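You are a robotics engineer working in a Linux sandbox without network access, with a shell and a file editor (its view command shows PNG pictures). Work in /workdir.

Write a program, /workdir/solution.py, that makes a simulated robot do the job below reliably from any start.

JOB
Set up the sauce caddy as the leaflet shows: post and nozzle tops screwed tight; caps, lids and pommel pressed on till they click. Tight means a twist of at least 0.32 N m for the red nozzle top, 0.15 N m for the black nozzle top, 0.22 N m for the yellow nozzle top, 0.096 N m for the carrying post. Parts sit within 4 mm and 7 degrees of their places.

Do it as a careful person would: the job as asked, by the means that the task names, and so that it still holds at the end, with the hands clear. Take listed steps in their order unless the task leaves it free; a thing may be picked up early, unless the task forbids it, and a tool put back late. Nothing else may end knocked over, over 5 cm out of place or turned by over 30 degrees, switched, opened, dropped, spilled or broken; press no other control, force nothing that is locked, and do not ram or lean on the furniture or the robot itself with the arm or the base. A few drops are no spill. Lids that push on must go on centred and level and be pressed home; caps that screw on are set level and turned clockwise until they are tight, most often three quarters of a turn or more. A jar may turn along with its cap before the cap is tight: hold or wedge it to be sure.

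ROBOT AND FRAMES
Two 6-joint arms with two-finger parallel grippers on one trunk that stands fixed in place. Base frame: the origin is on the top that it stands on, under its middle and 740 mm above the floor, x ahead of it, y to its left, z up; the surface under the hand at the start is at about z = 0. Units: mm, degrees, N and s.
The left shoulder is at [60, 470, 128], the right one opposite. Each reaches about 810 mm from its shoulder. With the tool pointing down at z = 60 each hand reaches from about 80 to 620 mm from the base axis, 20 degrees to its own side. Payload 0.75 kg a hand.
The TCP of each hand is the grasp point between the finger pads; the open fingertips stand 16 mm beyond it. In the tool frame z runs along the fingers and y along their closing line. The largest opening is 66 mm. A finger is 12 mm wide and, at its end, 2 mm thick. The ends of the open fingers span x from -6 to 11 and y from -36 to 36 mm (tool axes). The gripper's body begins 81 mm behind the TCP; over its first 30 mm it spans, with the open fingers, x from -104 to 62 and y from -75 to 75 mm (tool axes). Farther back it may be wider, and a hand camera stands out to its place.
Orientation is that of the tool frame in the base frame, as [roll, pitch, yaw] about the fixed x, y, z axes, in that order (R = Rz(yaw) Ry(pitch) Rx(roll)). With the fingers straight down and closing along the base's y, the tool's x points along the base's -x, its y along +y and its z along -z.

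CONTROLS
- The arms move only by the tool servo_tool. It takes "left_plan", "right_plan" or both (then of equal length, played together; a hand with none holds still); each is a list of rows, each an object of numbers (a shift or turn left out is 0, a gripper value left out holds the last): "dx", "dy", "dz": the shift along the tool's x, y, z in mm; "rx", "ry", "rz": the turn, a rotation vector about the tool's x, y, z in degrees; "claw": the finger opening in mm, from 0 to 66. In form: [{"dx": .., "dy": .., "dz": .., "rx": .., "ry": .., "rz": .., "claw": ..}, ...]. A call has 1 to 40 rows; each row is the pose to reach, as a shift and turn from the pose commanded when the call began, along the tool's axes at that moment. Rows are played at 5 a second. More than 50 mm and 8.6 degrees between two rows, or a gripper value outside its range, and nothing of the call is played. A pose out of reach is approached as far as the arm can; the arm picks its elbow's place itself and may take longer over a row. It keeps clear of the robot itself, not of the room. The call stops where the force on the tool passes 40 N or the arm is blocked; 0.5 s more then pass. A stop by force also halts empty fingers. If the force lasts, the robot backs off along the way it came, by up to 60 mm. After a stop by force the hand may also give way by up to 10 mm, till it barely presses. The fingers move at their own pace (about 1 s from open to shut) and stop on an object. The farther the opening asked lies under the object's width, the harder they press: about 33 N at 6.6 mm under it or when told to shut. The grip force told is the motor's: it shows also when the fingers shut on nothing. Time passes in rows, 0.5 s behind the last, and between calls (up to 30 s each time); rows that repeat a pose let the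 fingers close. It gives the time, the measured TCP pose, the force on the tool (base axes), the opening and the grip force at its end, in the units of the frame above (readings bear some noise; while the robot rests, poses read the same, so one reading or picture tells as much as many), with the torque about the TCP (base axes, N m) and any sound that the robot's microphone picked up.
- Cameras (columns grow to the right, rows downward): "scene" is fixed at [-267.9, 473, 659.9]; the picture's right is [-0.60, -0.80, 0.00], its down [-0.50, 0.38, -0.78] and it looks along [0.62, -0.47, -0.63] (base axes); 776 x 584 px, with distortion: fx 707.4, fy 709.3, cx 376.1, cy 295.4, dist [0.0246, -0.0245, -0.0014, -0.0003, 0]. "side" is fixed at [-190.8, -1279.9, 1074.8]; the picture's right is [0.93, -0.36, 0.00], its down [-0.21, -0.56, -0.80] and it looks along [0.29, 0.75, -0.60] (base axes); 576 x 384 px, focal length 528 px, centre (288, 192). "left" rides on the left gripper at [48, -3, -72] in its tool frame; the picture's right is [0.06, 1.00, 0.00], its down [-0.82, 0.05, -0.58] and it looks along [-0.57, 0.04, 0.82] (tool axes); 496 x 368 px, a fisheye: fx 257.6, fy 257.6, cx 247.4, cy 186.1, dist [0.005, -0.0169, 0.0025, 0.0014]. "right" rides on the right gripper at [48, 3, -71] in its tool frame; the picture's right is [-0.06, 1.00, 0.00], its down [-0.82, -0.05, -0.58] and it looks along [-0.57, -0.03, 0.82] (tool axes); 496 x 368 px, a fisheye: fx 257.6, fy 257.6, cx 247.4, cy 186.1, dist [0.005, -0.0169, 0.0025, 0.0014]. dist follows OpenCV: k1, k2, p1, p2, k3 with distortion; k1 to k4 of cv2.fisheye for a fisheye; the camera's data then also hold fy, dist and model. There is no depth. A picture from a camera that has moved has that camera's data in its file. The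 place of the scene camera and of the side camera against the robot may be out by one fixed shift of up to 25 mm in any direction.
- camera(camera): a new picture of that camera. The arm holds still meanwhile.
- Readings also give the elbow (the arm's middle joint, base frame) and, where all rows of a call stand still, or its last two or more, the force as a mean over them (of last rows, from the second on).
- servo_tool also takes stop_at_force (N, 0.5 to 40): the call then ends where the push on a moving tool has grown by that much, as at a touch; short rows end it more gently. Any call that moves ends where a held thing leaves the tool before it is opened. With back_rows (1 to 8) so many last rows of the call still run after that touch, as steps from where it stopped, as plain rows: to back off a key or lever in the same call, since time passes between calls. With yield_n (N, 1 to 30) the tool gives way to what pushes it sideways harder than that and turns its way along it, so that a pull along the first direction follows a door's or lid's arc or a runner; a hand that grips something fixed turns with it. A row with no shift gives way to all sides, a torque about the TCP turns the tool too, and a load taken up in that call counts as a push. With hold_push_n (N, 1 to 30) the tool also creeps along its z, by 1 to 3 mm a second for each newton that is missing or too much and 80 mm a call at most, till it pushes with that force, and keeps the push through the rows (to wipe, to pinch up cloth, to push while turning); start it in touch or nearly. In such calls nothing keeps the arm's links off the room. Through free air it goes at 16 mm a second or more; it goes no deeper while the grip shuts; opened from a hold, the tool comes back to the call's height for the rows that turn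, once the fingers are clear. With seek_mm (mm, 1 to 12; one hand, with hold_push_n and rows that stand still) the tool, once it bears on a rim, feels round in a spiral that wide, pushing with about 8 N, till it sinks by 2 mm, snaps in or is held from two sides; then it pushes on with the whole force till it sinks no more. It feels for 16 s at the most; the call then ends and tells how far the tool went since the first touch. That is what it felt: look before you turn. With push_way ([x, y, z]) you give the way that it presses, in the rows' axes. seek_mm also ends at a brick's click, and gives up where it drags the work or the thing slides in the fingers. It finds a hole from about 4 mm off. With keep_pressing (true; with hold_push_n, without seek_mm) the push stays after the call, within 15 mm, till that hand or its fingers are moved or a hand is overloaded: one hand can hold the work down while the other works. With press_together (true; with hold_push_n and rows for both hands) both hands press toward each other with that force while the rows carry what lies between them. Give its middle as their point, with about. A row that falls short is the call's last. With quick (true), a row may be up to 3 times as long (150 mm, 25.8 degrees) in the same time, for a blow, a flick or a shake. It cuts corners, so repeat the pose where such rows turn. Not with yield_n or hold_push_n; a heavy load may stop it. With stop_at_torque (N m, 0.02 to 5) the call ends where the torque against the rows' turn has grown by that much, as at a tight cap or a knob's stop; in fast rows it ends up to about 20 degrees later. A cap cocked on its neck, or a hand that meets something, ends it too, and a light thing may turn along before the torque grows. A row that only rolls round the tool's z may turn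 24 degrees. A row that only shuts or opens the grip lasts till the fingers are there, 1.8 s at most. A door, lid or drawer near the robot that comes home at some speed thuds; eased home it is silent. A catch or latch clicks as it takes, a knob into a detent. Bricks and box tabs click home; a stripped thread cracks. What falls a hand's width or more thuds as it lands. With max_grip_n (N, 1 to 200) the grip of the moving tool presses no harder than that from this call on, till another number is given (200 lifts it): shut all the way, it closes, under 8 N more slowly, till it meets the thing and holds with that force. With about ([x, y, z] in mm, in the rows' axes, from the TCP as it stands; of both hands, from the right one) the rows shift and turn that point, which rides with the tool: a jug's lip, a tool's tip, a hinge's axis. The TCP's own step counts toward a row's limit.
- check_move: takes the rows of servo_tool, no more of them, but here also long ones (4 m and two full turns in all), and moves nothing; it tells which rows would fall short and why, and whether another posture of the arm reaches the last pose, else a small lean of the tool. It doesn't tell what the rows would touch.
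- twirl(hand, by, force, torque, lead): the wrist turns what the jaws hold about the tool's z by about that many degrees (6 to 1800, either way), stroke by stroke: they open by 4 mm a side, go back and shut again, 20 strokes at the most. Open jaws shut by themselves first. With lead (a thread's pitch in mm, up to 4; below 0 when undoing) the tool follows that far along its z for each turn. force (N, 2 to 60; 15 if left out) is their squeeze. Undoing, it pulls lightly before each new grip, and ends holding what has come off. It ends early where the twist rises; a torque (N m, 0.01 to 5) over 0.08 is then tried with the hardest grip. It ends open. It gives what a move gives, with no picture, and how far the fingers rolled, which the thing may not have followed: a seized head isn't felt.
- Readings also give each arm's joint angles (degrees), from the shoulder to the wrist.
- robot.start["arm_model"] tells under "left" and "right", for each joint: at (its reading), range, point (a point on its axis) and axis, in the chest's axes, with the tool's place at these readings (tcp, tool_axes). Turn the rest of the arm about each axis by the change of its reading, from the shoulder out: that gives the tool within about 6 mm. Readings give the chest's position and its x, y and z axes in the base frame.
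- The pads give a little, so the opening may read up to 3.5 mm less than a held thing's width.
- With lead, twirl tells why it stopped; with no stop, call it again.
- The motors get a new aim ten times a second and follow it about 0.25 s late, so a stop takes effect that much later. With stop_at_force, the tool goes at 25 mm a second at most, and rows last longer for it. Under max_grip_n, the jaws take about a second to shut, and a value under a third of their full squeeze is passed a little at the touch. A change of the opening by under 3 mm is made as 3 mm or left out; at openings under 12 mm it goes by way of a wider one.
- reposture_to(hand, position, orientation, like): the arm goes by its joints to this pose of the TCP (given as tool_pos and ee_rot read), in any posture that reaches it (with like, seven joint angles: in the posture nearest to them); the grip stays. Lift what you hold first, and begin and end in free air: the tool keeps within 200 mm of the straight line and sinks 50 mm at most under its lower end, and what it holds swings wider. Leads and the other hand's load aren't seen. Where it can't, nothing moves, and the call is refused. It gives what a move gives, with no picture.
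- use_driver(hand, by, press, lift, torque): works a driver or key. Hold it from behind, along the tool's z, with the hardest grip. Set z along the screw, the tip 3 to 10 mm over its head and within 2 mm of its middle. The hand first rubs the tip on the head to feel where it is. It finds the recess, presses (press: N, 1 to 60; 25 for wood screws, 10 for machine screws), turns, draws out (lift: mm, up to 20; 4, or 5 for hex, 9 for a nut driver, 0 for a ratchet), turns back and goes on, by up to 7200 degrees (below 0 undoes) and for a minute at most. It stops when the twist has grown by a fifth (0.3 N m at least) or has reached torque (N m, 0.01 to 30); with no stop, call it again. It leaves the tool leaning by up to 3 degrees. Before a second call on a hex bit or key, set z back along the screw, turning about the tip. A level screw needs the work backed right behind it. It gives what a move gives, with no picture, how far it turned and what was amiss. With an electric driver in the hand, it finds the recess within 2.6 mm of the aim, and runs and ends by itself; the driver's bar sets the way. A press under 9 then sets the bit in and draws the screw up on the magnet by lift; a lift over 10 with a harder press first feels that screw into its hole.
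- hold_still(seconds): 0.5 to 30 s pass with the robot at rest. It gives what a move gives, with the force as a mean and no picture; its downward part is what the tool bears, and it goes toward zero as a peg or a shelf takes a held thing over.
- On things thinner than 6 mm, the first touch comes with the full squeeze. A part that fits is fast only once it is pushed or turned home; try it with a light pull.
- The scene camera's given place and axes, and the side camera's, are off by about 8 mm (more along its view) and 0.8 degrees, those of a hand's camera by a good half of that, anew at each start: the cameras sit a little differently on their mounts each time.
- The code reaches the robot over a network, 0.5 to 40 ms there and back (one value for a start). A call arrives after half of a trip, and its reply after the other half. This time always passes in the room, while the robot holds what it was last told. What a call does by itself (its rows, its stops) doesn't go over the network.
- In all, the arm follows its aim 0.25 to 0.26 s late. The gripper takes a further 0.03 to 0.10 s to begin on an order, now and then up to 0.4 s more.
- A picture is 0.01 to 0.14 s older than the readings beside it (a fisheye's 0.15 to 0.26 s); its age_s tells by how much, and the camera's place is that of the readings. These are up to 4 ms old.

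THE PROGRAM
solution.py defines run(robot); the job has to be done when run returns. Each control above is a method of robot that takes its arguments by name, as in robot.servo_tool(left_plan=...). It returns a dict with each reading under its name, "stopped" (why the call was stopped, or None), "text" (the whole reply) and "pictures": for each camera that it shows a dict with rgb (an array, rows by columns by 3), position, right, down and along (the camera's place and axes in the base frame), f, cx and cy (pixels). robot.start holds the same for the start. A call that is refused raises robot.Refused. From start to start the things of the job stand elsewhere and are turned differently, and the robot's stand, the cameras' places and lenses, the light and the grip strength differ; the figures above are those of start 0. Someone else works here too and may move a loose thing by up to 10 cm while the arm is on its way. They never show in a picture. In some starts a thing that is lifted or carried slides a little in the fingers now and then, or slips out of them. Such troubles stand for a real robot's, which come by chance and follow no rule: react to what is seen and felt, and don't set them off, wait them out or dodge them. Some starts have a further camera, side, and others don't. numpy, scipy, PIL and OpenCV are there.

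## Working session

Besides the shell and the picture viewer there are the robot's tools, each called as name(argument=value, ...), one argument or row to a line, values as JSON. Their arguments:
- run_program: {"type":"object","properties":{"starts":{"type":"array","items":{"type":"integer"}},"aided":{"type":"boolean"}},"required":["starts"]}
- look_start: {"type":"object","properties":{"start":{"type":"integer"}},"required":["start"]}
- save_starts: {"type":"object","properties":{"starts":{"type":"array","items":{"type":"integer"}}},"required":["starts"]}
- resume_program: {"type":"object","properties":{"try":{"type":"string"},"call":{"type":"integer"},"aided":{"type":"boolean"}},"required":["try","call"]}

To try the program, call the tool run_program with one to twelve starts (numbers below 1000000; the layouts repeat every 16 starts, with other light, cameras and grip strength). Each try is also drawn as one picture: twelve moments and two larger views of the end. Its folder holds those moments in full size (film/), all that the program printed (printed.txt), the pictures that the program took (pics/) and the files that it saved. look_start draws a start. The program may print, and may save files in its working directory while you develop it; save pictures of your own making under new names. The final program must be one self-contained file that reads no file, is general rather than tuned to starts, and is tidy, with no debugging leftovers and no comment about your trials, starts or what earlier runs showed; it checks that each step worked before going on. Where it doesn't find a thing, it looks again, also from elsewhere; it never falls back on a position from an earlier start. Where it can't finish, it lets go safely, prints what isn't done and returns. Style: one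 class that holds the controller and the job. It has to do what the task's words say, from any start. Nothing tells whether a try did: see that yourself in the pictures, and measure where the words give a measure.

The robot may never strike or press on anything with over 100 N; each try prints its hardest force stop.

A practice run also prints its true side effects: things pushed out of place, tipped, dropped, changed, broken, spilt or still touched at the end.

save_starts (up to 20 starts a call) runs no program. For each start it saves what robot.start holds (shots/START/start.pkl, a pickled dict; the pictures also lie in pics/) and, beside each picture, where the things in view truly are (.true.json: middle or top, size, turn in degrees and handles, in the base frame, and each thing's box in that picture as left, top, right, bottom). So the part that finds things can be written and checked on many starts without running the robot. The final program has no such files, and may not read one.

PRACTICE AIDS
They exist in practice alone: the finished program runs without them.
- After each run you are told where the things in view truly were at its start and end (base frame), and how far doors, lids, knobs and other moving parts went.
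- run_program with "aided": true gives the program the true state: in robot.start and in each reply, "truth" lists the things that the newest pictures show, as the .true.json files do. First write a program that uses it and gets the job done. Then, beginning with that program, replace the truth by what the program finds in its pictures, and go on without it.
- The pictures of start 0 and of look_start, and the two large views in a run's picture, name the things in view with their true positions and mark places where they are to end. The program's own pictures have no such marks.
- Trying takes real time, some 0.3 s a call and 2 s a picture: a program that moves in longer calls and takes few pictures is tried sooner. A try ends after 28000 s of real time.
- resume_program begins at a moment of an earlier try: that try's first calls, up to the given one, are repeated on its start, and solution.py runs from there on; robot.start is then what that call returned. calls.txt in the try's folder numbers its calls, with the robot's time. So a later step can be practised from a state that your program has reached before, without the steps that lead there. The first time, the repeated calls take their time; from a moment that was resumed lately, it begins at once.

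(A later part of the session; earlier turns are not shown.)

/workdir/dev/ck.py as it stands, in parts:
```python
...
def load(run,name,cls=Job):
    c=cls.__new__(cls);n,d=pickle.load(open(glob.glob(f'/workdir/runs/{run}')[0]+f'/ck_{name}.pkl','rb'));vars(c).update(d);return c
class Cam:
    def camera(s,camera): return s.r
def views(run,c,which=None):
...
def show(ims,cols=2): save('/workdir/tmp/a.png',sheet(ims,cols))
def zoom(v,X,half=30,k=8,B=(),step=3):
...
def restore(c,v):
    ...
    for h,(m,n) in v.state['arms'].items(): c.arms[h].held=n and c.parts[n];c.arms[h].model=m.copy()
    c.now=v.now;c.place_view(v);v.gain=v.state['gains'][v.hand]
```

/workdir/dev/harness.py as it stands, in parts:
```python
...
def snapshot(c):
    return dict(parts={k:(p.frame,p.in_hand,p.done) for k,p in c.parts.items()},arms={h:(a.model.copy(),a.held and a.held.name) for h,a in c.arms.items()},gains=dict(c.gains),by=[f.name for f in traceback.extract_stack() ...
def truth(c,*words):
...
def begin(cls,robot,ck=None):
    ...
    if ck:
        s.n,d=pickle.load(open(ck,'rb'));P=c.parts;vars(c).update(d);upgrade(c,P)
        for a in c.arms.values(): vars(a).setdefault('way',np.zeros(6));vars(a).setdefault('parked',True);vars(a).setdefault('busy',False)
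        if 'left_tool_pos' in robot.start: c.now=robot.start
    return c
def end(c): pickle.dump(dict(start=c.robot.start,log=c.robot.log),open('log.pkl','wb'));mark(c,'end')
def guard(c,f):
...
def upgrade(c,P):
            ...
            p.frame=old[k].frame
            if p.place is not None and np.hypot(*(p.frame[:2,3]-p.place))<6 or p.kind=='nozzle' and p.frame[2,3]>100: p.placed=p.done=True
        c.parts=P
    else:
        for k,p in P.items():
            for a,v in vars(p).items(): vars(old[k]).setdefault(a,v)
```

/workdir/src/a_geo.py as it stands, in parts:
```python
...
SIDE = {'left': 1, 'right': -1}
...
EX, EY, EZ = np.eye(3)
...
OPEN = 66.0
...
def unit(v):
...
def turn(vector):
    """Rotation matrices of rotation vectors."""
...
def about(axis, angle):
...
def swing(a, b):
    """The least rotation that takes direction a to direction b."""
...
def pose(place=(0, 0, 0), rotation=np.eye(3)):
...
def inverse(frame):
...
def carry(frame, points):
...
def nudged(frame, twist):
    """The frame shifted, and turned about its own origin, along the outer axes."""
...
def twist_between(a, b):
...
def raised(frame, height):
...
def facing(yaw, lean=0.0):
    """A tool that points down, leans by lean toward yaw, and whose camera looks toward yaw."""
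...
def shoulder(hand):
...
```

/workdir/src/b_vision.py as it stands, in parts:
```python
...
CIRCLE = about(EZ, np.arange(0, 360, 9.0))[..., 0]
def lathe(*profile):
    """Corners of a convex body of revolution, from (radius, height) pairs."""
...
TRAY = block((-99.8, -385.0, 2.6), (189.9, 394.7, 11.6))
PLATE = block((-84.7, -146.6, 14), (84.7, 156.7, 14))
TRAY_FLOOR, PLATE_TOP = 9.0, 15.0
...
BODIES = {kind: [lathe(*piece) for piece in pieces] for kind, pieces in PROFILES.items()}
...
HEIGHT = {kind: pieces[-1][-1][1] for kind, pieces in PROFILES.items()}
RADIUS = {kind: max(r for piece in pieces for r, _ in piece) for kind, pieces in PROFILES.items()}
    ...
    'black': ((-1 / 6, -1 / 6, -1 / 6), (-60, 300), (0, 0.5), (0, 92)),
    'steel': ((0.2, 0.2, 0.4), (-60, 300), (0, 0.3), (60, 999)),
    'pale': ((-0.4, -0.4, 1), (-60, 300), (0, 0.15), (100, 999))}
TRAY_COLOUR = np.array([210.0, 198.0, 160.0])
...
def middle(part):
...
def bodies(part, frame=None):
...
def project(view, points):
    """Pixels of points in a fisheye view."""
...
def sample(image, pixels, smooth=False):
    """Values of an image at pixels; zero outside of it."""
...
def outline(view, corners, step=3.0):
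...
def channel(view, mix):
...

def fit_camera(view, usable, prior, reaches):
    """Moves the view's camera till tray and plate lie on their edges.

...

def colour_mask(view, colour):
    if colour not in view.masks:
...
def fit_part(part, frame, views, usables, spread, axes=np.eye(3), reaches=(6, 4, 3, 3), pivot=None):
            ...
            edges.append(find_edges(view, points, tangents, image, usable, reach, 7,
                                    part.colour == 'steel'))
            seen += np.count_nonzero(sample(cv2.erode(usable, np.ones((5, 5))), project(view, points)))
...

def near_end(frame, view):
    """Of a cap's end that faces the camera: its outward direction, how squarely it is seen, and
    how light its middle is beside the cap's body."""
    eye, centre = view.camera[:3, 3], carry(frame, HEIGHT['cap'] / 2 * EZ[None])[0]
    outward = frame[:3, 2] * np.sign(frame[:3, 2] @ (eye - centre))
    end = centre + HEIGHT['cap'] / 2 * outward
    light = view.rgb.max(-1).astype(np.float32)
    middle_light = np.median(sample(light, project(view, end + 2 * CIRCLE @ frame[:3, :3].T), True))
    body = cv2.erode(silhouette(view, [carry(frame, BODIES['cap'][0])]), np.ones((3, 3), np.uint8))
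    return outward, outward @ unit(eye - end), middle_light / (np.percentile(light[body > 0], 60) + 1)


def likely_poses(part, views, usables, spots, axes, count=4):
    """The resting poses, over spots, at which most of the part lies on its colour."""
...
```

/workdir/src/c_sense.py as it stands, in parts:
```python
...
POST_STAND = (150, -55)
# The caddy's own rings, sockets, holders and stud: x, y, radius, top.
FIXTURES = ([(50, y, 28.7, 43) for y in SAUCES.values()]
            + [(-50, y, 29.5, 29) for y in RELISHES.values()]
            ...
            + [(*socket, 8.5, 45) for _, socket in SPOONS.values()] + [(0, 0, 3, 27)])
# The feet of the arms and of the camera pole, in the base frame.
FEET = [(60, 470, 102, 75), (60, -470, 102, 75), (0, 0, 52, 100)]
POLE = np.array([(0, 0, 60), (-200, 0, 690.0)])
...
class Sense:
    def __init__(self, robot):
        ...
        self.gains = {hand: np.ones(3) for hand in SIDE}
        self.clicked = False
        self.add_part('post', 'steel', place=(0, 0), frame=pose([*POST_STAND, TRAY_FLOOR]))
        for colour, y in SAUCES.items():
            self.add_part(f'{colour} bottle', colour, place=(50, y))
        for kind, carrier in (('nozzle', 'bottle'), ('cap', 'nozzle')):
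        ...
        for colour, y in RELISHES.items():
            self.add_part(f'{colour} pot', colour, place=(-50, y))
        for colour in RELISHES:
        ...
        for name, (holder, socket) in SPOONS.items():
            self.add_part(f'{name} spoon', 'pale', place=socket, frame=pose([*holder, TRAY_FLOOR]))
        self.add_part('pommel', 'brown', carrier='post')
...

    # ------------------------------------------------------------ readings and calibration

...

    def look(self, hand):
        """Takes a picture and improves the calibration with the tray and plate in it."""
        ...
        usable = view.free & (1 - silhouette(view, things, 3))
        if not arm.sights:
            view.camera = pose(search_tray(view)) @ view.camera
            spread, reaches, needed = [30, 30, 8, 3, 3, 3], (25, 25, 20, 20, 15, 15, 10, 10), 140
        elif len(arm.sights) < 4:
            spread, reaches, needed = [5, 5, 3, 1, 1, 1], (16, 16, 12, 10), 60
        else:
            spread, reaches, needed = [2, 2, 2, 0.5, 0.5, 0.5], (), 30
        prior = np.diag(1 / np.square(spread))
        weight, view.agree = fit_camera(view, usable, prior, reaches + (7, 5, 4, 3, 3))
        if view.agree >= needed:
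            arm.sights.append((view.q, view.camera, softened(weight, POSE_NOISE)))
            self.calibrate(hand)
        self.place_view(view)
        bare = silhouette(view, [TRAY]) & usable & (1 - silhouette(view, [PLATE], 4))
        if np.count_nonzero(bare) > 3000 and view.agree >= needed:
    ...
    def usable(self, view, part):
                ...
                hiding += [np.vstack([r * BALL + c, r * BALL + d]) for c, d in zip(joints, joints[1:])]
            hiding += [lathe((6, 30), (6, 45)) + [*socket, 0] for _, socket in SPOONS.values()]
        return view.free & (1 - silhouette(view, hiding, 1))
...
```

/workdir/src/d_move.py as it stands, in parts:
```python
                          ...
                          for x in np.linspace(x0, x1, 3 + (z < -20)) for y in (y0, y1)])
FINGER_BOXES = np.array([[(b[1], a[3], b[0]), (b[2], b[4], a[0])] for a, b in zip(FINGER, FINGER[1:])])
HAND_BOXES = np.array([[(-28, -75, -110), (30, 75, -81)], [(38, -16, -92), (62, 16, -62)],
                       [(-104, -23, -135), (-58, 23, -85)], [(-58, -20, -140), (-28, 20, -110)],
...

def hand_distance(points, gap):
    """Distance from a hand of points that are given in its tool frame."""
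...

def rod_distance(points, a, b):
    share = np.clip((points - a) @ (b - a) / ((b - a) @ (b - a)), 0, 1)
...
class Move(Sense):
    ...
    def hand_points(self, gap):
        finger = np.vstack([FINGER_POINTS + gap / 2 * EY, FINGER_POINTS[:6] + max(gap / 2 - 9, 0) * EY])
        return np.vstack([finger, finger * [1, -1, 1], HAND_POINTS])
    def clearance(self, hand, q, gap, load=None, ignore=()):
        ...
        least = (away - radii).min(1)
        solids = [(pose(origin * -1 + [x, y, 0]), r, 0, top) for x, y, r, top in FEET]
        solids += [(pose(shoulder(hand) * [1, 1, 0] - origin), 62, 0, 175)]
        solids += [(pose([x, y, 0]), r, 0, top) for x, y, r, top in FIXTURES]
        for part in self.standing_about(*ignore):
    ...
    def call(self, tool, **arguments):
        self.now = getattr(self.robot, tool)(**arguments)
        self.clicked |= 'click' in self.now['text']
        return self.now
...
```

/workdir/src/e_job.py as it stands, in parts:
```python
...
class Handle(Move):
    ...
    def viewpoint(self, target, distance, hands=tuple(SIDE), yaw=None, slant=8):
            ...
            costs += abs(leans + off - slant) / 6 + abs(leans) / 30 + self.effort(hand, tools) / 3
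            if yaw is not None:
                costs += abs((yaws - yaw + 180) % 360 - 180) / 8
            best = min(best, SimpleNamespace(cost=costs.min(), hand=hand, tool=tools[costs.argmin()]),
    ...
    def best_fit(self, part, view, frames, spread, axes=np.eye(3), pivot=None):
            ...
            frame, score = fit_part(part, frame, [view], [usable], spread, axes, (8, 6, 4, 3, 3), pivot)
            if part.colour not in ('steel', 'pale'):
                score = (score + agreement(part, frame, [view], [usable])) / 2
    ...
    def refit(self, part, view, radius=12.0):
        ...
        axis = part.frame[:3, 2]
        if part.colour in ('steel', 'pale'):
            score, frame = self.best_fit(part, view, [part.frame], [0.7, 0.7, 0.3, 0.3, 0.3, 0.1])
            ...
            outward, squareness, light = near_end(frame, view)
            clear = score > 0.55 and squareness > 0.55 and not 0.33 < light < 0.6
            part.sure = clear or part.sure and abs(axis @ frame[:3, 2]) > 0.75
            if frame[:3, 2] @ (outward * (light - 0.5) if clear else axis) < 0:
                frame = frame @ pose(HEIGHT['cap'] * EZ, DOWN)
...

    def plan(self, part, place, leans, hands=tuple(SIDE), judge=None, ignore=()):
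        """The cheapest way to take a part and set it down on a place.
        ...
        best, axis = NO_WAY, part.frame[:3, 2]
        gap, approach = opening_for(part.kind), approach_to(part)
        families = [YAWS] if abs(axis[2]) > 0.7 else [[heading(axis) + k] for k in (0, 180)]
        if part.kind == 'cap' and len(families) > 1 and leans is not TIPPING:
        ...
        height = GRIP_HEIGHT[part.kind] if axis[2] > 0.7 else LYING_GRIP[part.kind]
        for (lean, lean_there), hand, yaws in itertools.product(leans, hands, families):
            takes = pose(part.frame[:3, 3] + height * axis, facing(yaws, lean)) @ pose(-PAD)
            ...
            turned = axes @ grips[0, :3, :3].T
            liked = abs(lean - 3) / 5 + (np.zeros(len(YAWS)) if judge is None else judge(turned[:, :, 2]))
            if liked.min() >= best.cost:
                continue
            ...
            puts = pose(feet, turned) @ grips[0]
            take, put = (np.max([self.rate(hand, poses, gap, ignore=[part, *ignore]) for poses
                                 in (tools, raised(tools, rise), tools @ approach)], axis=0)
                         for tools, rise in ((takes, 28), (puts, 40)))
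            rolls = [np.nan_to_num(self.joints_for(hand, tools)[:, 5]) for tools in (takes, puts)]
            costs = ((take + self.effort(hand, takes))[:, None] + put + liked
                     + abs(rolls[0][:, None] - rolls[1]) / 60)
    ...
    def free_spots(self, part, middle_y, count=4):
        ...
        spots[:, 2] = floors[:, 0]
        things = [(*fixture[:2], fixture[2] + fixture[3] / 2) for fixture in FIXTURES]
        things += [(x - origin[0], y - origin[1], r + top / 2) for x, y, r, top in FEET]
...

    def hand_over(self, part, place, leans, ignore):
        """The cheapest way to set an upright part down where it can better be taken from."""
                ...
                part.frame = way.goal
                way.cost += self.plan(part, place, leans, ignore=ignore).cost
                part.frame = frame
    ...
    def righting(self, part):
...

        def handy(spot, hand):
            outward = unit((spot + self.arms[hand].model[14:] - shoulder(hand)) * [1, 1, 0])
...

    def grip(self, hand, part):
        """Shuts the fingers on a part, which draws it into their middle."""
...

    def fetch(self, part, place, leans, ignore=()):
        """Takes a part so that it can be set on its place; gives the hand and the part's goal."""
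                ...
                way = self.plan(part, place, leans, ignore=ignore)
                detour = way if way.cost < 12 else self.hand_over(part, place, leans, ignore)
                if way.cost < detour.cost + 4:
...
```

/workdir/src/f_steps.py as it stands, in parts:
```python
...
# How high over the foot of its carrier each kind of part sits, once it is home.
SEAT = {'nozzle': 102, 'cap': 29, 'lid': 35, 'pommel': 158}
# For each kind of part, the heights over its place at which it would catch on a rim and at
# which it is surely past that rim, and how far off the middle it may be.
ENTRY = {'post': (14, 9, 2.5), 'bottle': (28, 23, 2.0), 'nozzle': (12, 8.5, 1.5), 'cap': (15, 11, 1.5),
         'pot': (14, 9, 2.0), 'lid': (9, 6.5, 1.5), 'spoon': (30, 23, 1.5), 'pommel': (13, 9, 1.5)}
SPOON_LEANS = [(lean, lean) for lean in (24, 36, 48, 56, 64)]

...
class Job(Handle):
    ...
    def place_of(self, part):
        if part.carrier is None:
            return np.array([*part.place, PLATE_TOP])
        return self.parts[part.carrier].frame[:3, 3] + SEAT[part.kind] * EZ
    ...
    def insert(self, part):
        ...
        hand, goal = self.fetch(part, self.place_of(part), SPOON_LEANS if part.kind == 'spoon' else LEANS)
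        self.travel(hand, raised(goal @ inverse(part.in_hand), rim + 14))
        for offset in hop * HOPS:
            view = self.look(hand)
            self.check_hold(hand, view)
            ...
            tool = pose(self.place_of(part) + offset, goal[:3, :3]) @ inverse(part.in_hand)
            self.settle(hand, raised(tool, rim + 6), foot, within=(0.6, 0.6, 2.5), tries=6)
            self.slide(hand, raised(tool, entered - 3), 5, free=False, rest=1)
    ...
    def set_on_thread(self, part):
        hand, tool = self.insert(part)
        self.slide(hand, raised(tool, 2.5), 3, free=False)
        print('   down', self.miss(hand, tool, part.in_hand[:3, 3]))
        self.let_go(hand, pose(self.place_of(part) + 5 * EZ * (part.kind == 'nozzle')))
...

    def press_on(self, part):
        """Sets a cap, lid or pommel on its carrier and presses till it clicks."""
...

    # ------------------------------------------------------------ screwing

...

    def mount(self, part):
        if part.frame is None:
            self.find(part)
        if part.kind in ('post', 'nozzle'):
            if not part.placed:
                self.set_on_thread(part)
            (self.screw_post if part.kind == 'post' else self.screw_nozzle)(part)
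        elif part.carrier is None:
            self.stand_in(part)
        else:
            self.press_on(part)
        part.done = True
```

View /workdir/tmp/a.png

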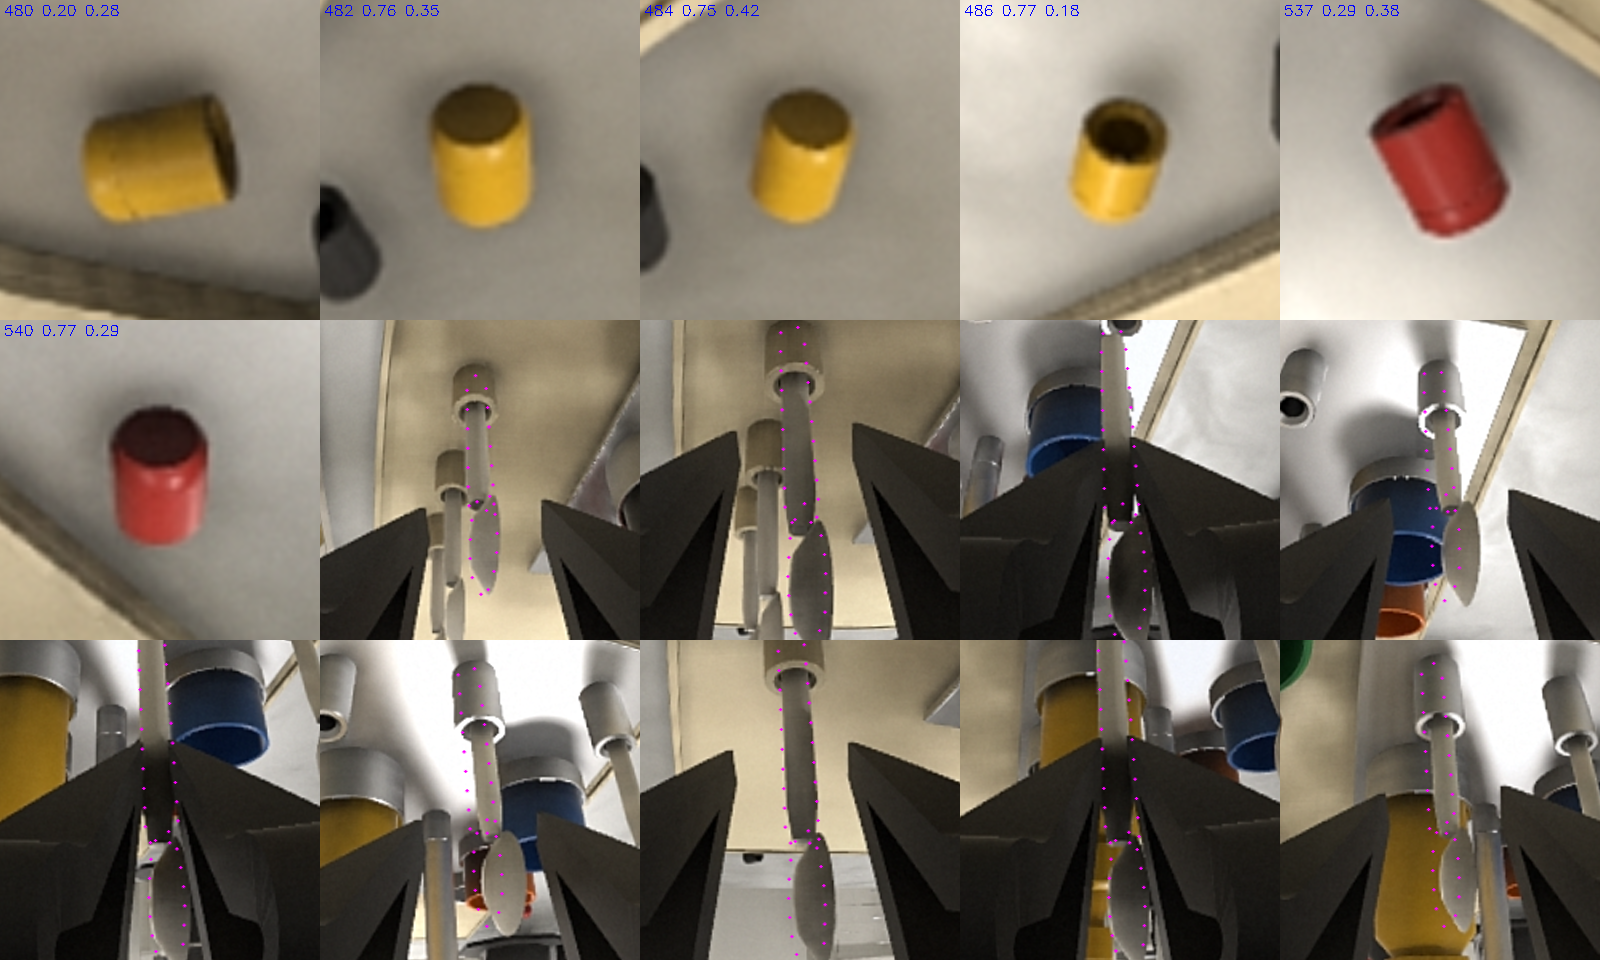

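```bash
cd /workdir/dev; echo "import e_job; e_job.Job=Job" >> ck.py; python w8.py
```

```text
403 10 [ 47.9 122.1 167.4] [56.4 24.9 66.4  0.1 88.2 -7.4] [-8.7, 12.4, -3.3]
405 2 [ 47.3 117.9 151.3] [56.9 26.4 67.  -0.3 86.9 -6.8] [0.9, -2.2, 4.4]
406 1 [ 45.5 116.6 150.5] [57.1 27.  66.1 -0.2 87.8 -6.9] [-9.1, 12.8, -4.1]
407 1 [ 46.2 117.9 149.8] [56.9 26.6 66.9 -0.1 87.2 -7.3] [11.1, -16.6, 1.9]
408 4 [ 46.5 116.2 145.5] [57.1 26.3 68.3 -0.3 85.1 -7.3] [5.1, -8.5, 14.4]
409 3 [ 46.8 118.3 159.1] [56.9 26.4 65.5 -0.2 88.6 -7. ] [-8.9, 12.2, -4.2]
411 1 [ 46.8 118.9 151.9] [56.9 26.4 66.9 -0.3 87.3 -7.3] [2.4, -3.2, 5.4]
412 4 [ 46.5 116.1 145.3] [57.1 26.4 68.1 -0.3 85.4 -7. ] [4.9, -8.1, 15.7]
413 3 [ 45.7 116.9 157.9] [57.1 26.4 65.6 -0.2 88.3 -7. ] [-0.8, -0.3, -6.1]
415 1 [ 47.8 118.7 148.5] [56.8 26.9 66.7 -0.3 87.4 -7. ] [-3.9, 5.3, -0.2]
416 1 [ 48.1 118.6 151.6] [56.8 26.9 66.1 -0.3 87.8 -7.3] [0.0, -0.4, -6.5]
417 1 [ 48.3 118.2 152.8] [56.8 26.5 66.5 -0.3 87.4 -7.2] [8.3, -12.2, 1.2]
418 1 [ 46.5 117.5 151. ] [57.1 26.9 66.3 -0.5 87.7 -6.8] [-8.1, 12.6, -5.1]
419 1 [ 46.5 117.5 150.9] [57.1 26.9 66.2 -0.4 87.8 -6.9] [9.4, -14.4, 2.1]
420 1 [ 46.9 117.6 152.6] [57.  26.6 66.5 -0.4 87.4 -7. ] [8.5, -13.8, 1.4]
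421 4 [ 48.5 117.6 145.5] [56.7 26.4 68.1 -0.1 85.4 -7.6] [5.5, -8.2, 15.8]
422 3 [ 48.2 119.2 157.7] [56.7 26.4 65.8 -0.3 88.3 -7.1] [-7.4, 12.3, -4.9]
424 1 [ 45.6 118.8 151.5] [57.1 26.3 67.  -0.4 87.3 -7. ] [11.3, -16.1, 3.3]
425 1 [ 44.  118.6 151.2] [57.1 26.3 67.2 -0.1 87.3 -7. ] [2.2, -3.9, -3.1]
426 4 [ 45.3 115.5 145.5] [57.3 26.2 68.4 -0.4 85.1 -6.7] [6.7, -9.4, 14.5]
427 3 [ 43.5 118.4 154.6] [57.3 26.3 66.5 -0.4 88.  -6.7] [-6.2, 8.8, -3.8]
429 1 [ 45.8 118.3 154.3] [57.1 26.3 66.6 -0.4 87.6 -6.9] [1.0, -3.9, 5.1]
430 1 [ 46.6 120.  150.3] [56.8 26.3 67.4 -0.3 87.  -7.2] [2.5, -4.5, 3.9]
431 4 [ 46.7 117.2 145.6] [56.9 26.3 68.2 -0.1 85.5 -7.3] [4.5, -7.2, 13.7]
432 3 [ 46.4 119.  160.7] [56.9 26.3 65.4 -0.2 88.9 -6.9] [-1.9, 1.9, -6.5]
434 1 [ 47.6 117.1 150.9] [56.9 27.  66.  -0.2 87.7 -7.1] [2.3, -1.6, 5.6]
435 1 [ 44.7 115.3 149. ] [57.3 27.  66.4 -0.3 87.3 -7. ] [6.1, -9.5, -0.7]
436 1 [ 46.7 117.  150.9] [57.  26.8 66.3 -0.3 87.5 -7. ] [1.2, -1.9, -5.7]
437 1 [ 46.4 117.2 153.2] [57.  26.8 66.  -0.2 87.9 -6.9] [-0.5, 1.9, -6.7]
438 4 [ 46.7 116.8 139.1] [57.  27.2 68.1 -0.2 85.5 -7.1] [2.1, -3.0, 8.2]
439 2 [ 46.6 116.5 139. ] [57.  26.8 68.6 -0.1 84.8 -7.1] [8.5, -13.1, 5.0]
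440 4 [ 46.6 116.6 139.1] [57.  26.8 68.7 -0.1 84.8 -7.1] [1.2, -2.2, -1.5]
```

View /workdir/tmp/a.png

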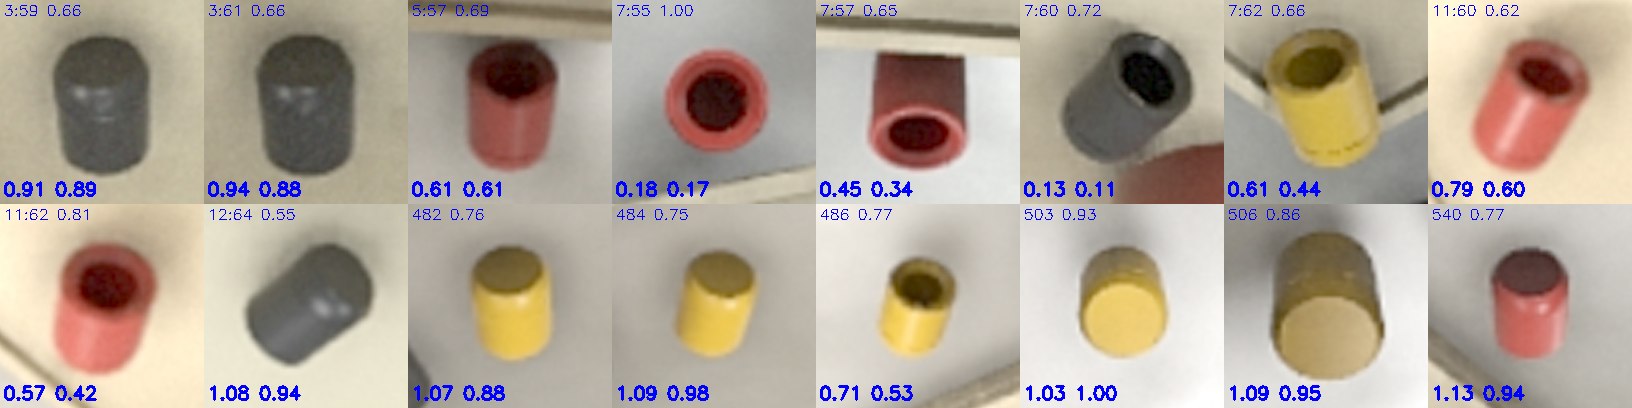

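```bash
cd /workdir; python - <<'E'
def sub(p,a,b,n=1):
    s=open(p).read();assert s.count(a)>=1,(p,a);open(p,'w').write(s.replace(a,b))
def between(p,a,b,new):
    s=open(p).read();i=s.index(a);j=s.index(b,i) if b else len(s);open(p,'w').write(s[:i]+new+s[j:])
V,S,M,H,J=['/workdir/src/'+f for f in('b_vision.py','c_sense.py','d_move.py','e_job.py','f_steps.py')]
between(V,'def fit_camera','def colour_mask','''def fit_camera(view, usable, plate, spread, reaches):
    """Moves the view's camera, and the caddy's plate, till tray and plate lie on their edges.

    spread tells how far the camera may shift and turn, and the plate slide and turn. Gives the
    plate's pose, the information that the edges hold on the camera, and how many of them agree.
    """
    yellow, starts = channel(view, YELLOWNESS), (view.camera, plate)
    prior, level = np.diag(1 / np.square(spread)), np.eye(6)[:, [0, 1, 5]]
    for reach in reaches:
        eye, sliding = view.camera[:3, 3], level.copy()
        sliding[:3, 2] = np.radians(np.cross(EZ, eye - plate[:3, 3]))
        weight, pull, agree = np.zeros((9, 9)), np.zeros(9), 0
        for body, sign, share in ((TRAY, 1, 0), (carry(plate, PLATE), -1, 1)):
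            edges = find_edges(view, *outline(view, body, 4.0), sign * yellow, usable, reach, 7)
            own_weight, own_pull, count = edge_equations([edges], eye, reach / 4)
            effect = np.hstack([-np.eye(6), share * sliding])
            weight += effect.T @ own_weight @ effect
            pull, agree = pull + effect.T @ own_pull, agree + count
        back = np.append(twist_between(view.camera, starts[0]), twist_between(plate, starts[1]) @ level)
        step = np.linalg.solve(weight + prior, pull + prior @ back)
        view.camera, plate = nudged(view.camera, step[:6]), nudged(plate, level @ step[6:])
    return plate, weight[:6, :6], agree


''')
between(V,'def near_end','def likely_poses','''def near_end(frame, view):
    """Of a cap's end that faces the camera: its outward direction, how squarely it is seen, and
    how light its middle is beside its brim."""
    eye, centre = view.camera[:3, 3], carry(frame, HEIGHT['cap'] / 2 * EZ[None])[0]
    outward = frame[:3, 2] * np.sign(frame[:3, 2] @ (eye - centre))
    end = centre + HEIGHT['cap'] / 2 * outward
    light = view.rgb.max(-1) + np.float32(2)
    rings = (level_grid(1, 1)[:, None] + radius * CIRCLE for radius in (1.8, 5.2))
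    inner, brim = (sample(light, project(view, end + ring @ frame[:3, :3].T), True) for ring in rings)
    return outward, outward @ unit(eye - end), min(inner.mean(1) / (np.percentile(brim, 35, axis=1) + 0.1))


''')
sub(V,"""    'steel': ((0.2, 0.2, 0.4), (-60, 300), (0, 0.3), (60, 999)),
    'pale': ((-0.4, -0.4, 1), (-60, 300), (0, 0.15), (100, 999))}""","""    'grey': ((0.2, 0.2, 0.4), (-60, 300), (0, 0.3), (60, 999))}""")
sub(V,"part.colour == 'steel'","part.colour == 'grey'")
sub(H,"part.colour not in ('steel', 'pale')","part.colour != 'grey'")
sub(H,"part.colour in ('steel', 'pale')","part.colour == 'grey'")
sub(H,"not 0.33 < light < 0.6","not 0.68 < light < 0.82")
sub(H,"outward * (light - 0.5)","outward * (light - 0.75)")
sub(S,"self.add_part('post', 'steel', place=(0, 0),","self.add_part('post', 'grey', place=(0, 0, 18),")
sub(S,"place=(50, y))","place=(50, y, PLATE_TOP))")
sub(S,"place=(-50, y))","place=(-50, y, PLATE_TOP))")
sub(S,"self.add_part(f'{name} spoon', 'pale', place=socket, frame=pose([*holder, TRAY_FLOOR]))","""self.add_part(f'{name} spoon', 'grey', place=(*socket, PLATE_TOP),
                          frame=pose([*holder, TRAY_FLOOR]))""")
sub(S,"        self.clicked = False\n","        self.plate, self.clicked = np.eye(4), False\n        self.dice, self.whim = np.random.default_rng(0), 0.0\n")
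between(S,"FIXTURES = (","# The feet","""FIXTURES = np.array([(50, y, 28.7, 43) for y in SAUCES.values()]
                    + [(-50, y, 29.5, 29) for y in RELISHES.values()]
                    + [(*socket, 8.5, 45) for _, socket in SPOONS.values()] + [(0, 0, 3, 27)])
HOLDERS = [(*holder, 9, 31) for holder, _ in SPOONS.values()] + [(*POST_STAND, 3, 22)]
""")
sub(S,"# The caddy's own rings, sockets, holders and stud: x, y, radius, top.","# The rings, sockets and stud on the plate, and the holders on the tray: x, y, radius, top.")
sub(S,"FEET = [(60, 470, 102, 75), (60, -470, 102, 75), (0, 0, 52, 100)]","FEET = [(60, 470, 112, 75), (60, -470, 112, 75), (0, 0, 52, 100)]")
sub(S,"    # ------------------------------------------------------------ readings and calibration","""    def fixtures(self):
        on_plate = FIXTURES.copy()
        on_plate[:, :2] = carry(self.plate, FIXTURES[:, :3])[:, :2]
        return np.vstack([on_plate, HOLDERS])

    # ------------------------------------------------------------ readings and calibration""")
between(S,"        if not arm.sights:\n            view.camera","        if view.agree >= needed:","""        if not arm.sights:
            view.camera = pose(search_tray(view)) @ view.camera
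            spread, reaches, needed = [30, 30, 8, 3, 3, 3], (25, 25, 20, 20, 15, 15, 10, 10), 140
        elif len(arm.sights) < 4:
            spread, reaches, needed = [5, 5, 3, 1, 1, 1], (16, 16, 12, 10), 60
        else:
            spread, reaches, needed = [2, 2, 2, 0.5, 0.5, 0.5], (), 30
        if self.parts['post'].placed:
            self.follow_plate(view, usable)
        _, weight, view.agree = fit_camera(view, usable, self.plate, spread + [1e-3] * 3,
                                           reaches + (7, 5, 4, 3, 3))
""")
sub(S,"silhouette(view, [PLATE], 4)","silhouette(view, [carry(self.plate, PLATE)], 4)")
sub(S,"    def look(self, hand):",'''    def follow_plate(self, view, usable):
        """Notes how far the caddy, with all that stands on it, has slid on the tray."""
        spread = [0.5, 0.5, 0.6, 0.1, 0.1, 0.1, 1, 1, 0.35]
        plate, _, _ = fit_camera(view, usable, self.plate, spread, (10, 7, 5, 4, 3))
        for part in self.standing_about():
            if part.placed:
                part.frame = plate @ inverse(self.plate) @ part.frame
        self.plate = plate

    def look(self, hand):''')
sub(S,"hiding += [lathe((6, 30), (6, 45)) + [*socket, 0] for _, socket in SPOONS.values()]","hiding += [lathe((6, 20), (6, top)) + [x, y, 0] for x, y, r, top in self.fixtures() if r < 10]")
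sub(M,"finger = np.vstack([FINGER_POINTS + gap / 2 * EY, FINGER_POINTS[:6] + max(gap / 2 - 9, 0) * EY])","finger = FINGER_POINTS + gap / 2 * EY")
sub(M,"""        solids = [(pose(origin * -1 + [x, y, 0]), r, 0, top) for x, y, r, top in FEET]
        solids += [(pose(shoulder(hand) * [1, 1, 0] - origin), 62, 0, 175)]
        solids += [(pose([x, y, 0]), r, 0, top) for x, y, r, top in FIXTURES]""","""        solids = [(pose([x, y, 0] - origin), r, 0, top) for x, y, r, top in FEET]
        solids += [(pose(shoulder(hand) * [1, 1, 0] - origin - back * EX), 106, 0, top)
                   for back, top in ((0, 175), (70, 120), (140, 100))]
        solids += [(pose([x, y, 0]), r, 0, top) for x, y, r, top in self.fixtures()]""")
sub(M,"self.clicked |= 'click' in self.now['text']","self.clicked |= any(word in str(self.now.get('heard')) for word in ('click', 'snap'))")
between(M,"def hand_distance","def rod_distance","")
between(M,"FINGER_BOXES = ","HAND_BOXES = ","")
sub(H,"for fixture in FIXTURES]","for fixture in self.fixtures()]")
sub(H,"""            take, put = (np.max([self.rate(hand, poses, gap, ignore=[part, *ignore]) for poses
                                 in (tools, raised(tools, rise), tools @ approach)], axis=0)
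                         for tools, rise in ((takes, 28), (puts, 40)))
""","""            take, put = (np.max([self.rate(hand, poses, opening, ignore=ignore) for poses, opening
                                 in ((tools, gap), (tools, width), (raised(tools, rise), width),
                                     (tools @ approach, gap))], axis=0)
                         for tools, rise in ((takes, 28), (puts, 40)))
""")
sub(H,"        gap, approach = opening_for(part.kind), approach_to(part)\n","""        gap, width, approach = opening_for(part.kind), GRIP_WIDTH[part.kind], approach_to(part)
        ignore = [part, self.parts.get(part.carrier)] if judge is None else [part]
""")
sub(H,"judge=None, ignore=()):","judge=None):")
sub(H,"def hand_over(self, part, place, leans, ignore):","def hand_over(self, part, place, leans):")
sub(H,"self.plan(part, place, leans, ignore=ignore)","self.plan(part, place, leans)")
sub(H,"def fetch(self, part, place, leans, ignore=()):","def fetch(self, part, place, leans):")
sub(H,"self.hand_over(part, place, leans, ignore)","self.hand_over(part, place, leans)")
sub(H,"""            liked = abs(lean - 3) / 5 + (np.zeros(len(YAWS)) if judge is None else judge(turned[:, :, 2]))
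""","""            liked = np.full(len(YAWS), abs(lean - 3) / 5 + 8 * (abs(grips[0, 2, 1]) > 0.7))
            liked += self.whim * self.dice.random() + (0 if judge is None else judge(turned[:, :, 2]))
""")
sub(H,"costs = ((take + self.effort(hand, takes))[:, None] + put + liked","take += self.effort(hand, takes) + self.whim * self.dice.random(len(take))\n            costs = (take[:, None] + put + liked")
sub(H,"""            if yaw is not None:
                costs += abs(""","""            costs += self.whim * self.dice.random(len(costs))
            if yaw is not None:
                costs += abs(""")
between(H,"        def handy(spot, hand):","    def grip(self",'''        def easy_to_tip(spot):
            grips = [pose(spot + RADIUS[part.kind] * EZ, facing(YAWS + 180 * (lean > 0), lean)) @ pose(-PAD)
                     for lean, _ in TIPPING]
            costs = np.array([self.rate(hand, tools, opening_for(part.kind), ignore=[part])
                              + 4 * (k > 0) for hand in SIDE for k, tools in enumerate(grips)])
            costs = np.max([np.roll(costs, k, 1) for k in (-1, 0, 1)], axis=0).min(0)
            return lambda axes: np.where(abs(axes[:, 2]) < 0.4,
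                                         costs[np.round(heading(axes.T) / 15).astype(int)], np.inf)

        lies = abs(part.frame[2, 2]) < 0.7
        ways = [self.plan(part, spot, TIPPING, judge=upward) for spot in spots if lies]
        if min(ways + [NO_WAY], key=cost).cost > 16:
            for spot in spots:
                ways.append(self.plan(part, spot, LEANS[:5] if lies else TIPPING, judge=easy_to_tip(spot)))
                if np.isfinite(ways[-1].cost):
                    ways[-1].cost += 14
        return min(ways + [NO_WAY], key=cost)

''')
sub(H,"hands=tuple(SIDE), judge=None):","judge=None):")
sub(H,"itertools.product(leans, hands, families)","itertools.product(leans, SIDE, families)")
sub(J,"SEAT = {'nozzle': 102, 'cap': 29, 'lid': 35, 'pommel': 158}","SEAT = {'nozzle': 102, 'cap': 30, 'lid': 35, 'pommel': 158}")
between(J,"ENTRY = {","SPOON_LEANS","""ENTRY = {'post': (11, 6, 2.5), 'bottle': (28, 23, 2.0), 'nozzle': (12, 8.5, 1.2), 'cap': (14, 9, 1.2),
         'pot': (14, 9, 1.5), 'lid': (9, 6.5, 1.2), 'spoon': (30, 23, 1.5), 'pommel': (13, 8, 1.2)}
""")
sub(J,"return np.array([*part.place, PLATE_TOP])","return carry(self.plate, np.array([part.place]))[0]")
sub(J,"        self.slide(hand, raised(tool, 2.5), 3, free=False)\n","        self.slide(hand, raised(tool, 3 if part.kind == 'nozzle' else -1), 3, free=False)\n")
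sub(J,"        self.travel(hand, raised(goal @ inverse(part.in_hand), rim + 14))\n","        self.travel(hand, raised(goal @ inverse(part.in_hand), rim + 14))\n        self.clicked = False\n")
sub(J,"self.settle(hand, raised(tool, rim + 6), foot, within=(0.6, 0.6, 2.5), tries=6)","self.settle(hand, raised(tool, rim + 5), foot, within=(0.6, 0.6, 2), tries=7)")
between(J,"    def press_on","    # ------------------------------------------------------------ screwing",'''    def press(self, hand, tool):
        """Pushes harder and harder, with the tool over this pose, till something clicks."""
        for force in (6, 11, 16, 21, 26, 31, 36):
            print('   press', force, self.miss(hand, tool), self.now[hand + '_force'], self.clicked)
            if self.clicked:
                break
            self.bear(hand, raised(tool, self.miss(hand, tool)[2]), -force * EZ, rest=2)

    def press_on(self, part):
        """Sets a cap, lid or pommel on its carrier and presses it with the fingers round it."""
        hand, tool = self.insert(part)
        self.slide(hand, raised(tool, 1), 3, free=False)
        self.press(hand, tool)
        self.release(hand, pose(self.place_of(part)))
        part.placed = True
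        if not self.clicked:
            raise Trouble(f'the {part.name} did not click')

    def press_from_above(self, part):
        """Presses a part that sits on its carrier home with the shut fingertips."""
        top = part.frame[:3, 3] + HEIGHT[part.kind] * EZ
        tools = pose(top, facing(*(a.ravel() for a in np.meshgrid(YAWS, (0, 12, -12, 24))))) @ pose(-16.5 * EZ)
        ignore = [other for other in self.standing_about() if np.hypot(*(other.frame - part.frame)[:2, 3]) < 15]
        costs = {hand: self.rate(hand, tools, 0, ignore=ignore) + 30 * np.hypot(*tools[:, :2, 2].T)
                 for hand in SIDE}
        hand = min(SIDE, key=lambda h: costs[h].min())
        tool = tools[costs[hand].argmin()]
        self.travel(hand, raised(tool, 25), claw=OPEN)
        self.claw(hand, 0, max_grip_n=200)
        self.settle(hand, raised(tool, 9), 16 * EZ, within=(0.8, 0.8, 2))
        self.clicked = False
        self.slide(hand, tool, 3, free=False)
        self.press(hand, tool)
        self.slide(hand, raised(tool, 30), claw=OPEN)
        if not self.clicked:
            raise Trouble(f'the {part.name} did not click')

''')
between(J,"    def mount(self, part):",None,'''    def mount(self, part):
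        if part.frame is None:
            self.find(part)
        if part.kind in ('post', 'nozzle'):
            if not part.placed:
                self.set_on_thread(part)
            (self.screw_post if part.kind == 'post' else self.screw_nozzle)(part)
        elif part.carrier is not None:
            (self.press_from_above if part.placed else self.press_on)(part)
        elif not part.placed:
            self.stand_in(part)
        part.done = True

    def put_aside(self, hand):
        """Sets the held part down on a free spot, lying or standing as it is."""
        part = self.arms[hand].held
        frame = self.tool(hand) @ part.in_hand
        axis = np.sign(frame[2, 2]) * EZ if abs(frame[2, 2]) > 0.5 else unit(frame[:3, 2] * [1, 1, 0])
        axes = about(EZ, YAWS) @ swing(frame[:3, 2], axis) @ frame[:3, :3]
        lowest = (np.vstack(BODIES[part.kind]) @ axes[0, 2]).min()
        tools = np.vstack([pose(spot - lowest * EZ - HEIGHT[part.kind] / 2 * axes[:, :, 2] * [1, 1, 0], axes)
                           for spot in self.free_spots(part, 120 * SIDE[hand], 8)]) @ inverse(part.in_hand)
        costs = self.rate(hand, tools, opening_for(part.kind)) + self.effort(hand, tools)
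        self.slide(hand, raised(self.tool(hand), 25))
        self.set_down(hand, tools[(costs + self.whim * self.dice.random(len(costs))).argmin()])

    def free_hands(self):
        """Leaves both hands empty, open and clear of what they worked on."""
        for hand, arm in self.arms.items():
            part = arm.held
            if part is not None and self.claw(hand, 0, max_grip_n=200) > GRIP_WIDTH[part.kind] / 2:
                self.put_aside(hand)
            elif not arm.parked:
                if part is not None:
                    arm.held, part.frame, part.in_hand = None, self.tool(hand) @ part.in_hand, None
                self.bear(hand, self.tool(hand), 0 * EZ, claw=min(OPEN, self.gap(hand) + 16), rest=3)
                self.slide(hand, self.tool(hand) @ pose(-30 * EZ))

    def recover(self, part):
        """Frees the hands and finds out where the part has got to."""
        self.free_hands()
        place = self.place_of(part)
        if part.frame is not None and np.hypot(*(part.frame[:3, 3] - place)[:2]) < 25:
            last, part.frame, part.placed = part.frame, pose(place + 2 * EZ), True
            if self.sight(part, self.look_from(self.viewpoint(middle(part), 170, slant=25))) > 0.55:
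                part.frame = raised(part.frame, -2)
                return
            part.frame, part.placed = last, False
        self.find(part)

    def work(self):
        """Does the job; gives the names of the parts that it could not put on."""
        self.survey()
        for part in self.parts.values():
            for attempt in range(6):
                if part.done or part.carrier is not None and not self.parts[part.carrier].done:
                    break
                try:
                    self.whim = 3.0 * attempt
                    if attempt:
                        self.recover(part)
                    self.mount(part)
                except Trouble as trouble:
                    print(f'{part.name}: {trouble}')
            self.whim = 0.0
            if not part.done:
                self.free_hands()
        for hand in SIDE:
            self.park(hand)
        return [part.name for part in self.parts.values() if not part.done]
''')
sub('/workdir/dev/harness.py',"p.frame[:2,3]-p.place)","p.frame[:2,3]-p.place[:2])")
sub('/workdir/dev/harness.py',"            for a,v in vars(p).items(): vars(old[k]).setdefault(a,v)","            for a,v in vars(p).items(): vars(old[k]).setdefault(a,v)\n            old[k].colour,old[k].place=p.colour,p.place")
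sub('/workdir/dev/harness.py',"gains=dict(c.gains),","gains=dict(c.gains),plate=c.plate,")
sub('/workdir/dev/ck.py',"vars(c).update(d);return c","vars(c).update(d)\n    for a,v in dict(plate=np.eye(4),whim=0.,dice=np.random.default_rng(0)).items(): vars(c).setdefault(a,v)\n    for p in c.parts.values():\n        if p.colour in('steel','pale'): p.colour='grey'\n    return c")
sub('/workdir/dev/ck.py',"c.now=v.now;c.place_view(v)","c.plate=v.state.get('plate',np.eye(4));c.now=v.now;c.place_view(v)")
E
cd dev; cat > w9.py <<'E'
from ck import *
import b_vision
run='032_start0';c=load(run,'black_cap');V=views(run,c)
# plate tracking replay
D=pickle.load(open(f'/workdir/runs/{run}/log.pkl','rb'))
c=load('031_start0','black');c.parts=load(run,'end').parts;c.robot=Cam()
for e in D['log']:
    if e['name']=='camera':
        for k,(f,i,d) in e['state']['parts'].items(): p=c.parts[k];p.frame,p.in_hand=f,i
        for h,(m,n) in e['state']['arms'].items(): c.arms[h].held=n and c.parts[n]
        c.robot.r=e['r'];c.now=e['last'];t=time.time();v=c.look(e['k']['camera'])
        if e['n']<530 or e['n']>655 and e['n']%3==0: print(e['n'],v.hand[0],v.agree,c.plate[:2,3],'%.2f'%heading(c.plate[:3,0]),c.arms[v.hand].model[14:],'%.2f'%(time.time()-t))
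print(D['log'][[i for i,e in enumerate(D['log']) if e['n']==517][0]]['r'].get('heard'))
E
python w9.py
```

```text
396 l 111 [-0.   0.5] 0.03 [279.8 -55.1   0.1] 0.07
399 l 65 [-0.   0.5] 0.03 [279.7 -55.2   0.2] 0.07
404 l 157 [-2.1 -2.1] 0.05 [279.9 -55.2   0.2] 0.07
410 l 158 [-2.3 -2.2] 0.02 [279.9 -55.2   0.2] 0.07
414 l 156 [-2.4 -2.5] -0.05 [279.9 -55.2   0.2] 0.07
423 l 158 [-2.4 -2.3] -0.00 [279.9 -55.2   0.2] 0.07
428 l 160 [-2.4 -2.3] -0.08 [279.9 -55.2   0.1] 0.07
433 l 161 [-2.4 -2.2] -0.01 [279.9 -55.2   0.1] 0.07
478 l 113 [-2.  -2.9] -0.12 [279.9 -55.2   0.1] 0.07
480 l 41 [-2.3 -2.9] -0.03 [279.9 -55.    0.1] 0.06
482 l 43 [-2.3 -2.9] -0.03 [279.8 -55.    0.4] 0.06
484 l 68 [-2.3 -2.9] -0.03 [279.8 -54.9   0.4] 0.07
486 l 92 [-2.3 -2.1] -0.07 [279.8 -55.    0.5] 0.06
488 l 97 [-2.3 -2.1] -0.07 [279.8 -55.    0.8] 0.07
490 l 71 [-2.3 -2.1] -0.07 [279.8 -55.    1. ] 0.07
496 l 63 [-2.8 -1.1] -0.40 [279.8 -55.    1. ] 0.07
500 l 63 [-2.7 -0.7] -0.46 [279.7 -55.1   1.1] 0.07
503 r 83 [-2.9 -2.5] -0.17 [280.8 -57.4  -0.4] 0.06
506 r 56 [-3.6 -3.2] -0.05 [280.6 -57.6  -0.5] 0.06
511 r 130 [-2.6 -3. ] -0.06 [280.7 -57.6  -0.5] 0.06
525 r 153 [-2.6 -3.1] -0.06 [280.7 -57.5  -0.5] 0.06
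657 r 63 [-2.9 -2.4] -0.05 [280.5 -57.3  -0.4] 0.07
669 r 147 [-2.7 -2.6] -0.08 [280.6 -57.3  -0.4] 0.06
675 r 142 [-2.7 -2.5] -0.09 [280.6 -57.2  -0.4] 0.07
702 r 143 [-2.6 -2.8] -0.09 [280.7 -57.2  -0.3] 0.07
711 r 72 [-2.7 -2.7] -0.23 [280.7 -57.1  -0.2] 0.06
729 r 144 [-2.4 -2.1] -0.19 [280.8 -57.1  -0.3] 0.07
750 r 131 [-2.3 -1.7] -0.25 [280.7 -57.1  -0.2] 0.07
777 r 99 [-2.4 -2.3] -0.13 [280.6 -57.1   0. ] 0.07
783 r 150 [-2.3 -2.5] -0.17 [280.5 -57.1   0.1] 0.07
789 r 66 [-1.6 -2.8] 0.08 [280.4 -57.1   0.2] 0.07
810 r 112 [-1.8 -3.2] -0.14 [280.4 -57.    0.3] 0.07
816 r 115 [-1.9 -2.9] -0.09 [280.4 -57.    0.3] 0.07
825 r 126 [-2.3 -2.6] -0.08 [280.6 -56.9   0.4] 0.07
831 r 134 [-2.4 -2.2] -0.07 [280.6 -56.9   0.4] 0.07
846 r 133 [-2.8 -2. ] -0.11 [280.5 -56.9   0.5] 0.07
876 r 135 [-2.5 -2.3] -0.10 [280.5 -56.9   0.5] 0.07
882 r 133 [-2.5 -2.3] -0.08 [280.5 -56.9   0.5] 0.07
903 r 117 [-2.5 -2.4] -0.07 [280.5 -56.9   0.5] 0.07
snap
```

```bash
cd /workdir/dev; cat > w10.py <<'E'
from ck import *
import b_vision
run='032_start0';c=load(run,'end');V={v.n:v for v in views(run,c)}
def shape(r,ox,t,zc,hh):
    a=np.radians(np.arange(-80,81,16));return [lathe((r,0),(r,70)),lathe(*zip(11*np.cos(a),zc+hh*np.sin(a)))*[t/11,1,1]+[ox,0,0]]
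def score(P,show_=False):
    BODIES['spoon'][:]=shape(*P);tot=[];ims=[]
    for n,k in ((769,'first'),(773,'first'),(785,'second'),(789,'second'),(802,'third'),(805,'third')):
        v=V[n];restore(c,v);p=c.parts[k+' spoon'];s,f=c.best_fit(p,v,[p.frame],[1,.7,.3,.3,1,.1]);tot.append(s)
        if show_: print(f[:3,3],f[:3,2]*57.3);ims.append(zoom(v,f[:3,3]+60*f[:3,2],100,1.6,bodies(p,f),8))
    return (np.mean(tot),ims) if show_ else np.mean(tot)
P=np.array([3.7,-2.5,3.3,85,16]);b=score(P)
for it in range(3):
    for i,d in enumerate((.2,.5,.3,1,1)):
        for s in (1,-1):
            Q=P.copy();Q[i]+=s*d;x=score(Q)
            if x>b: P,b=Q,x
print(P,b);_,ims=score(P,True)
for n in (818,821,825,886):
    v=V[n];restore(c,v);p=c.parts['pommel'];f=p.frame if p.in_hand is None else v.tool@p.in_hand
    ims.append(zoom(v,f[:3,3]+20*f[:3,2],80,2,bodies(p,f),6))
show(ims,5)
E
python w10.py
```

```text
[ 3.7 -1.5  3.6 84.  17. ] 0.6133829187288703
[150.2  14.9   9. ] [ 0.4  0.  57.3]
[151.   15.6   9.3] [-0.3  0.1 57.3]
[150.8  64.8   8.9] [ 0.  -0.  57.3]
[150.4  64.2   8.8] [ 0.1 -0.1 57.3]
[151.3 114.5   9. ] [-0.2  0.  57.3]
[150.5 114.    9.1] [-0.1  0.  57.3]
```

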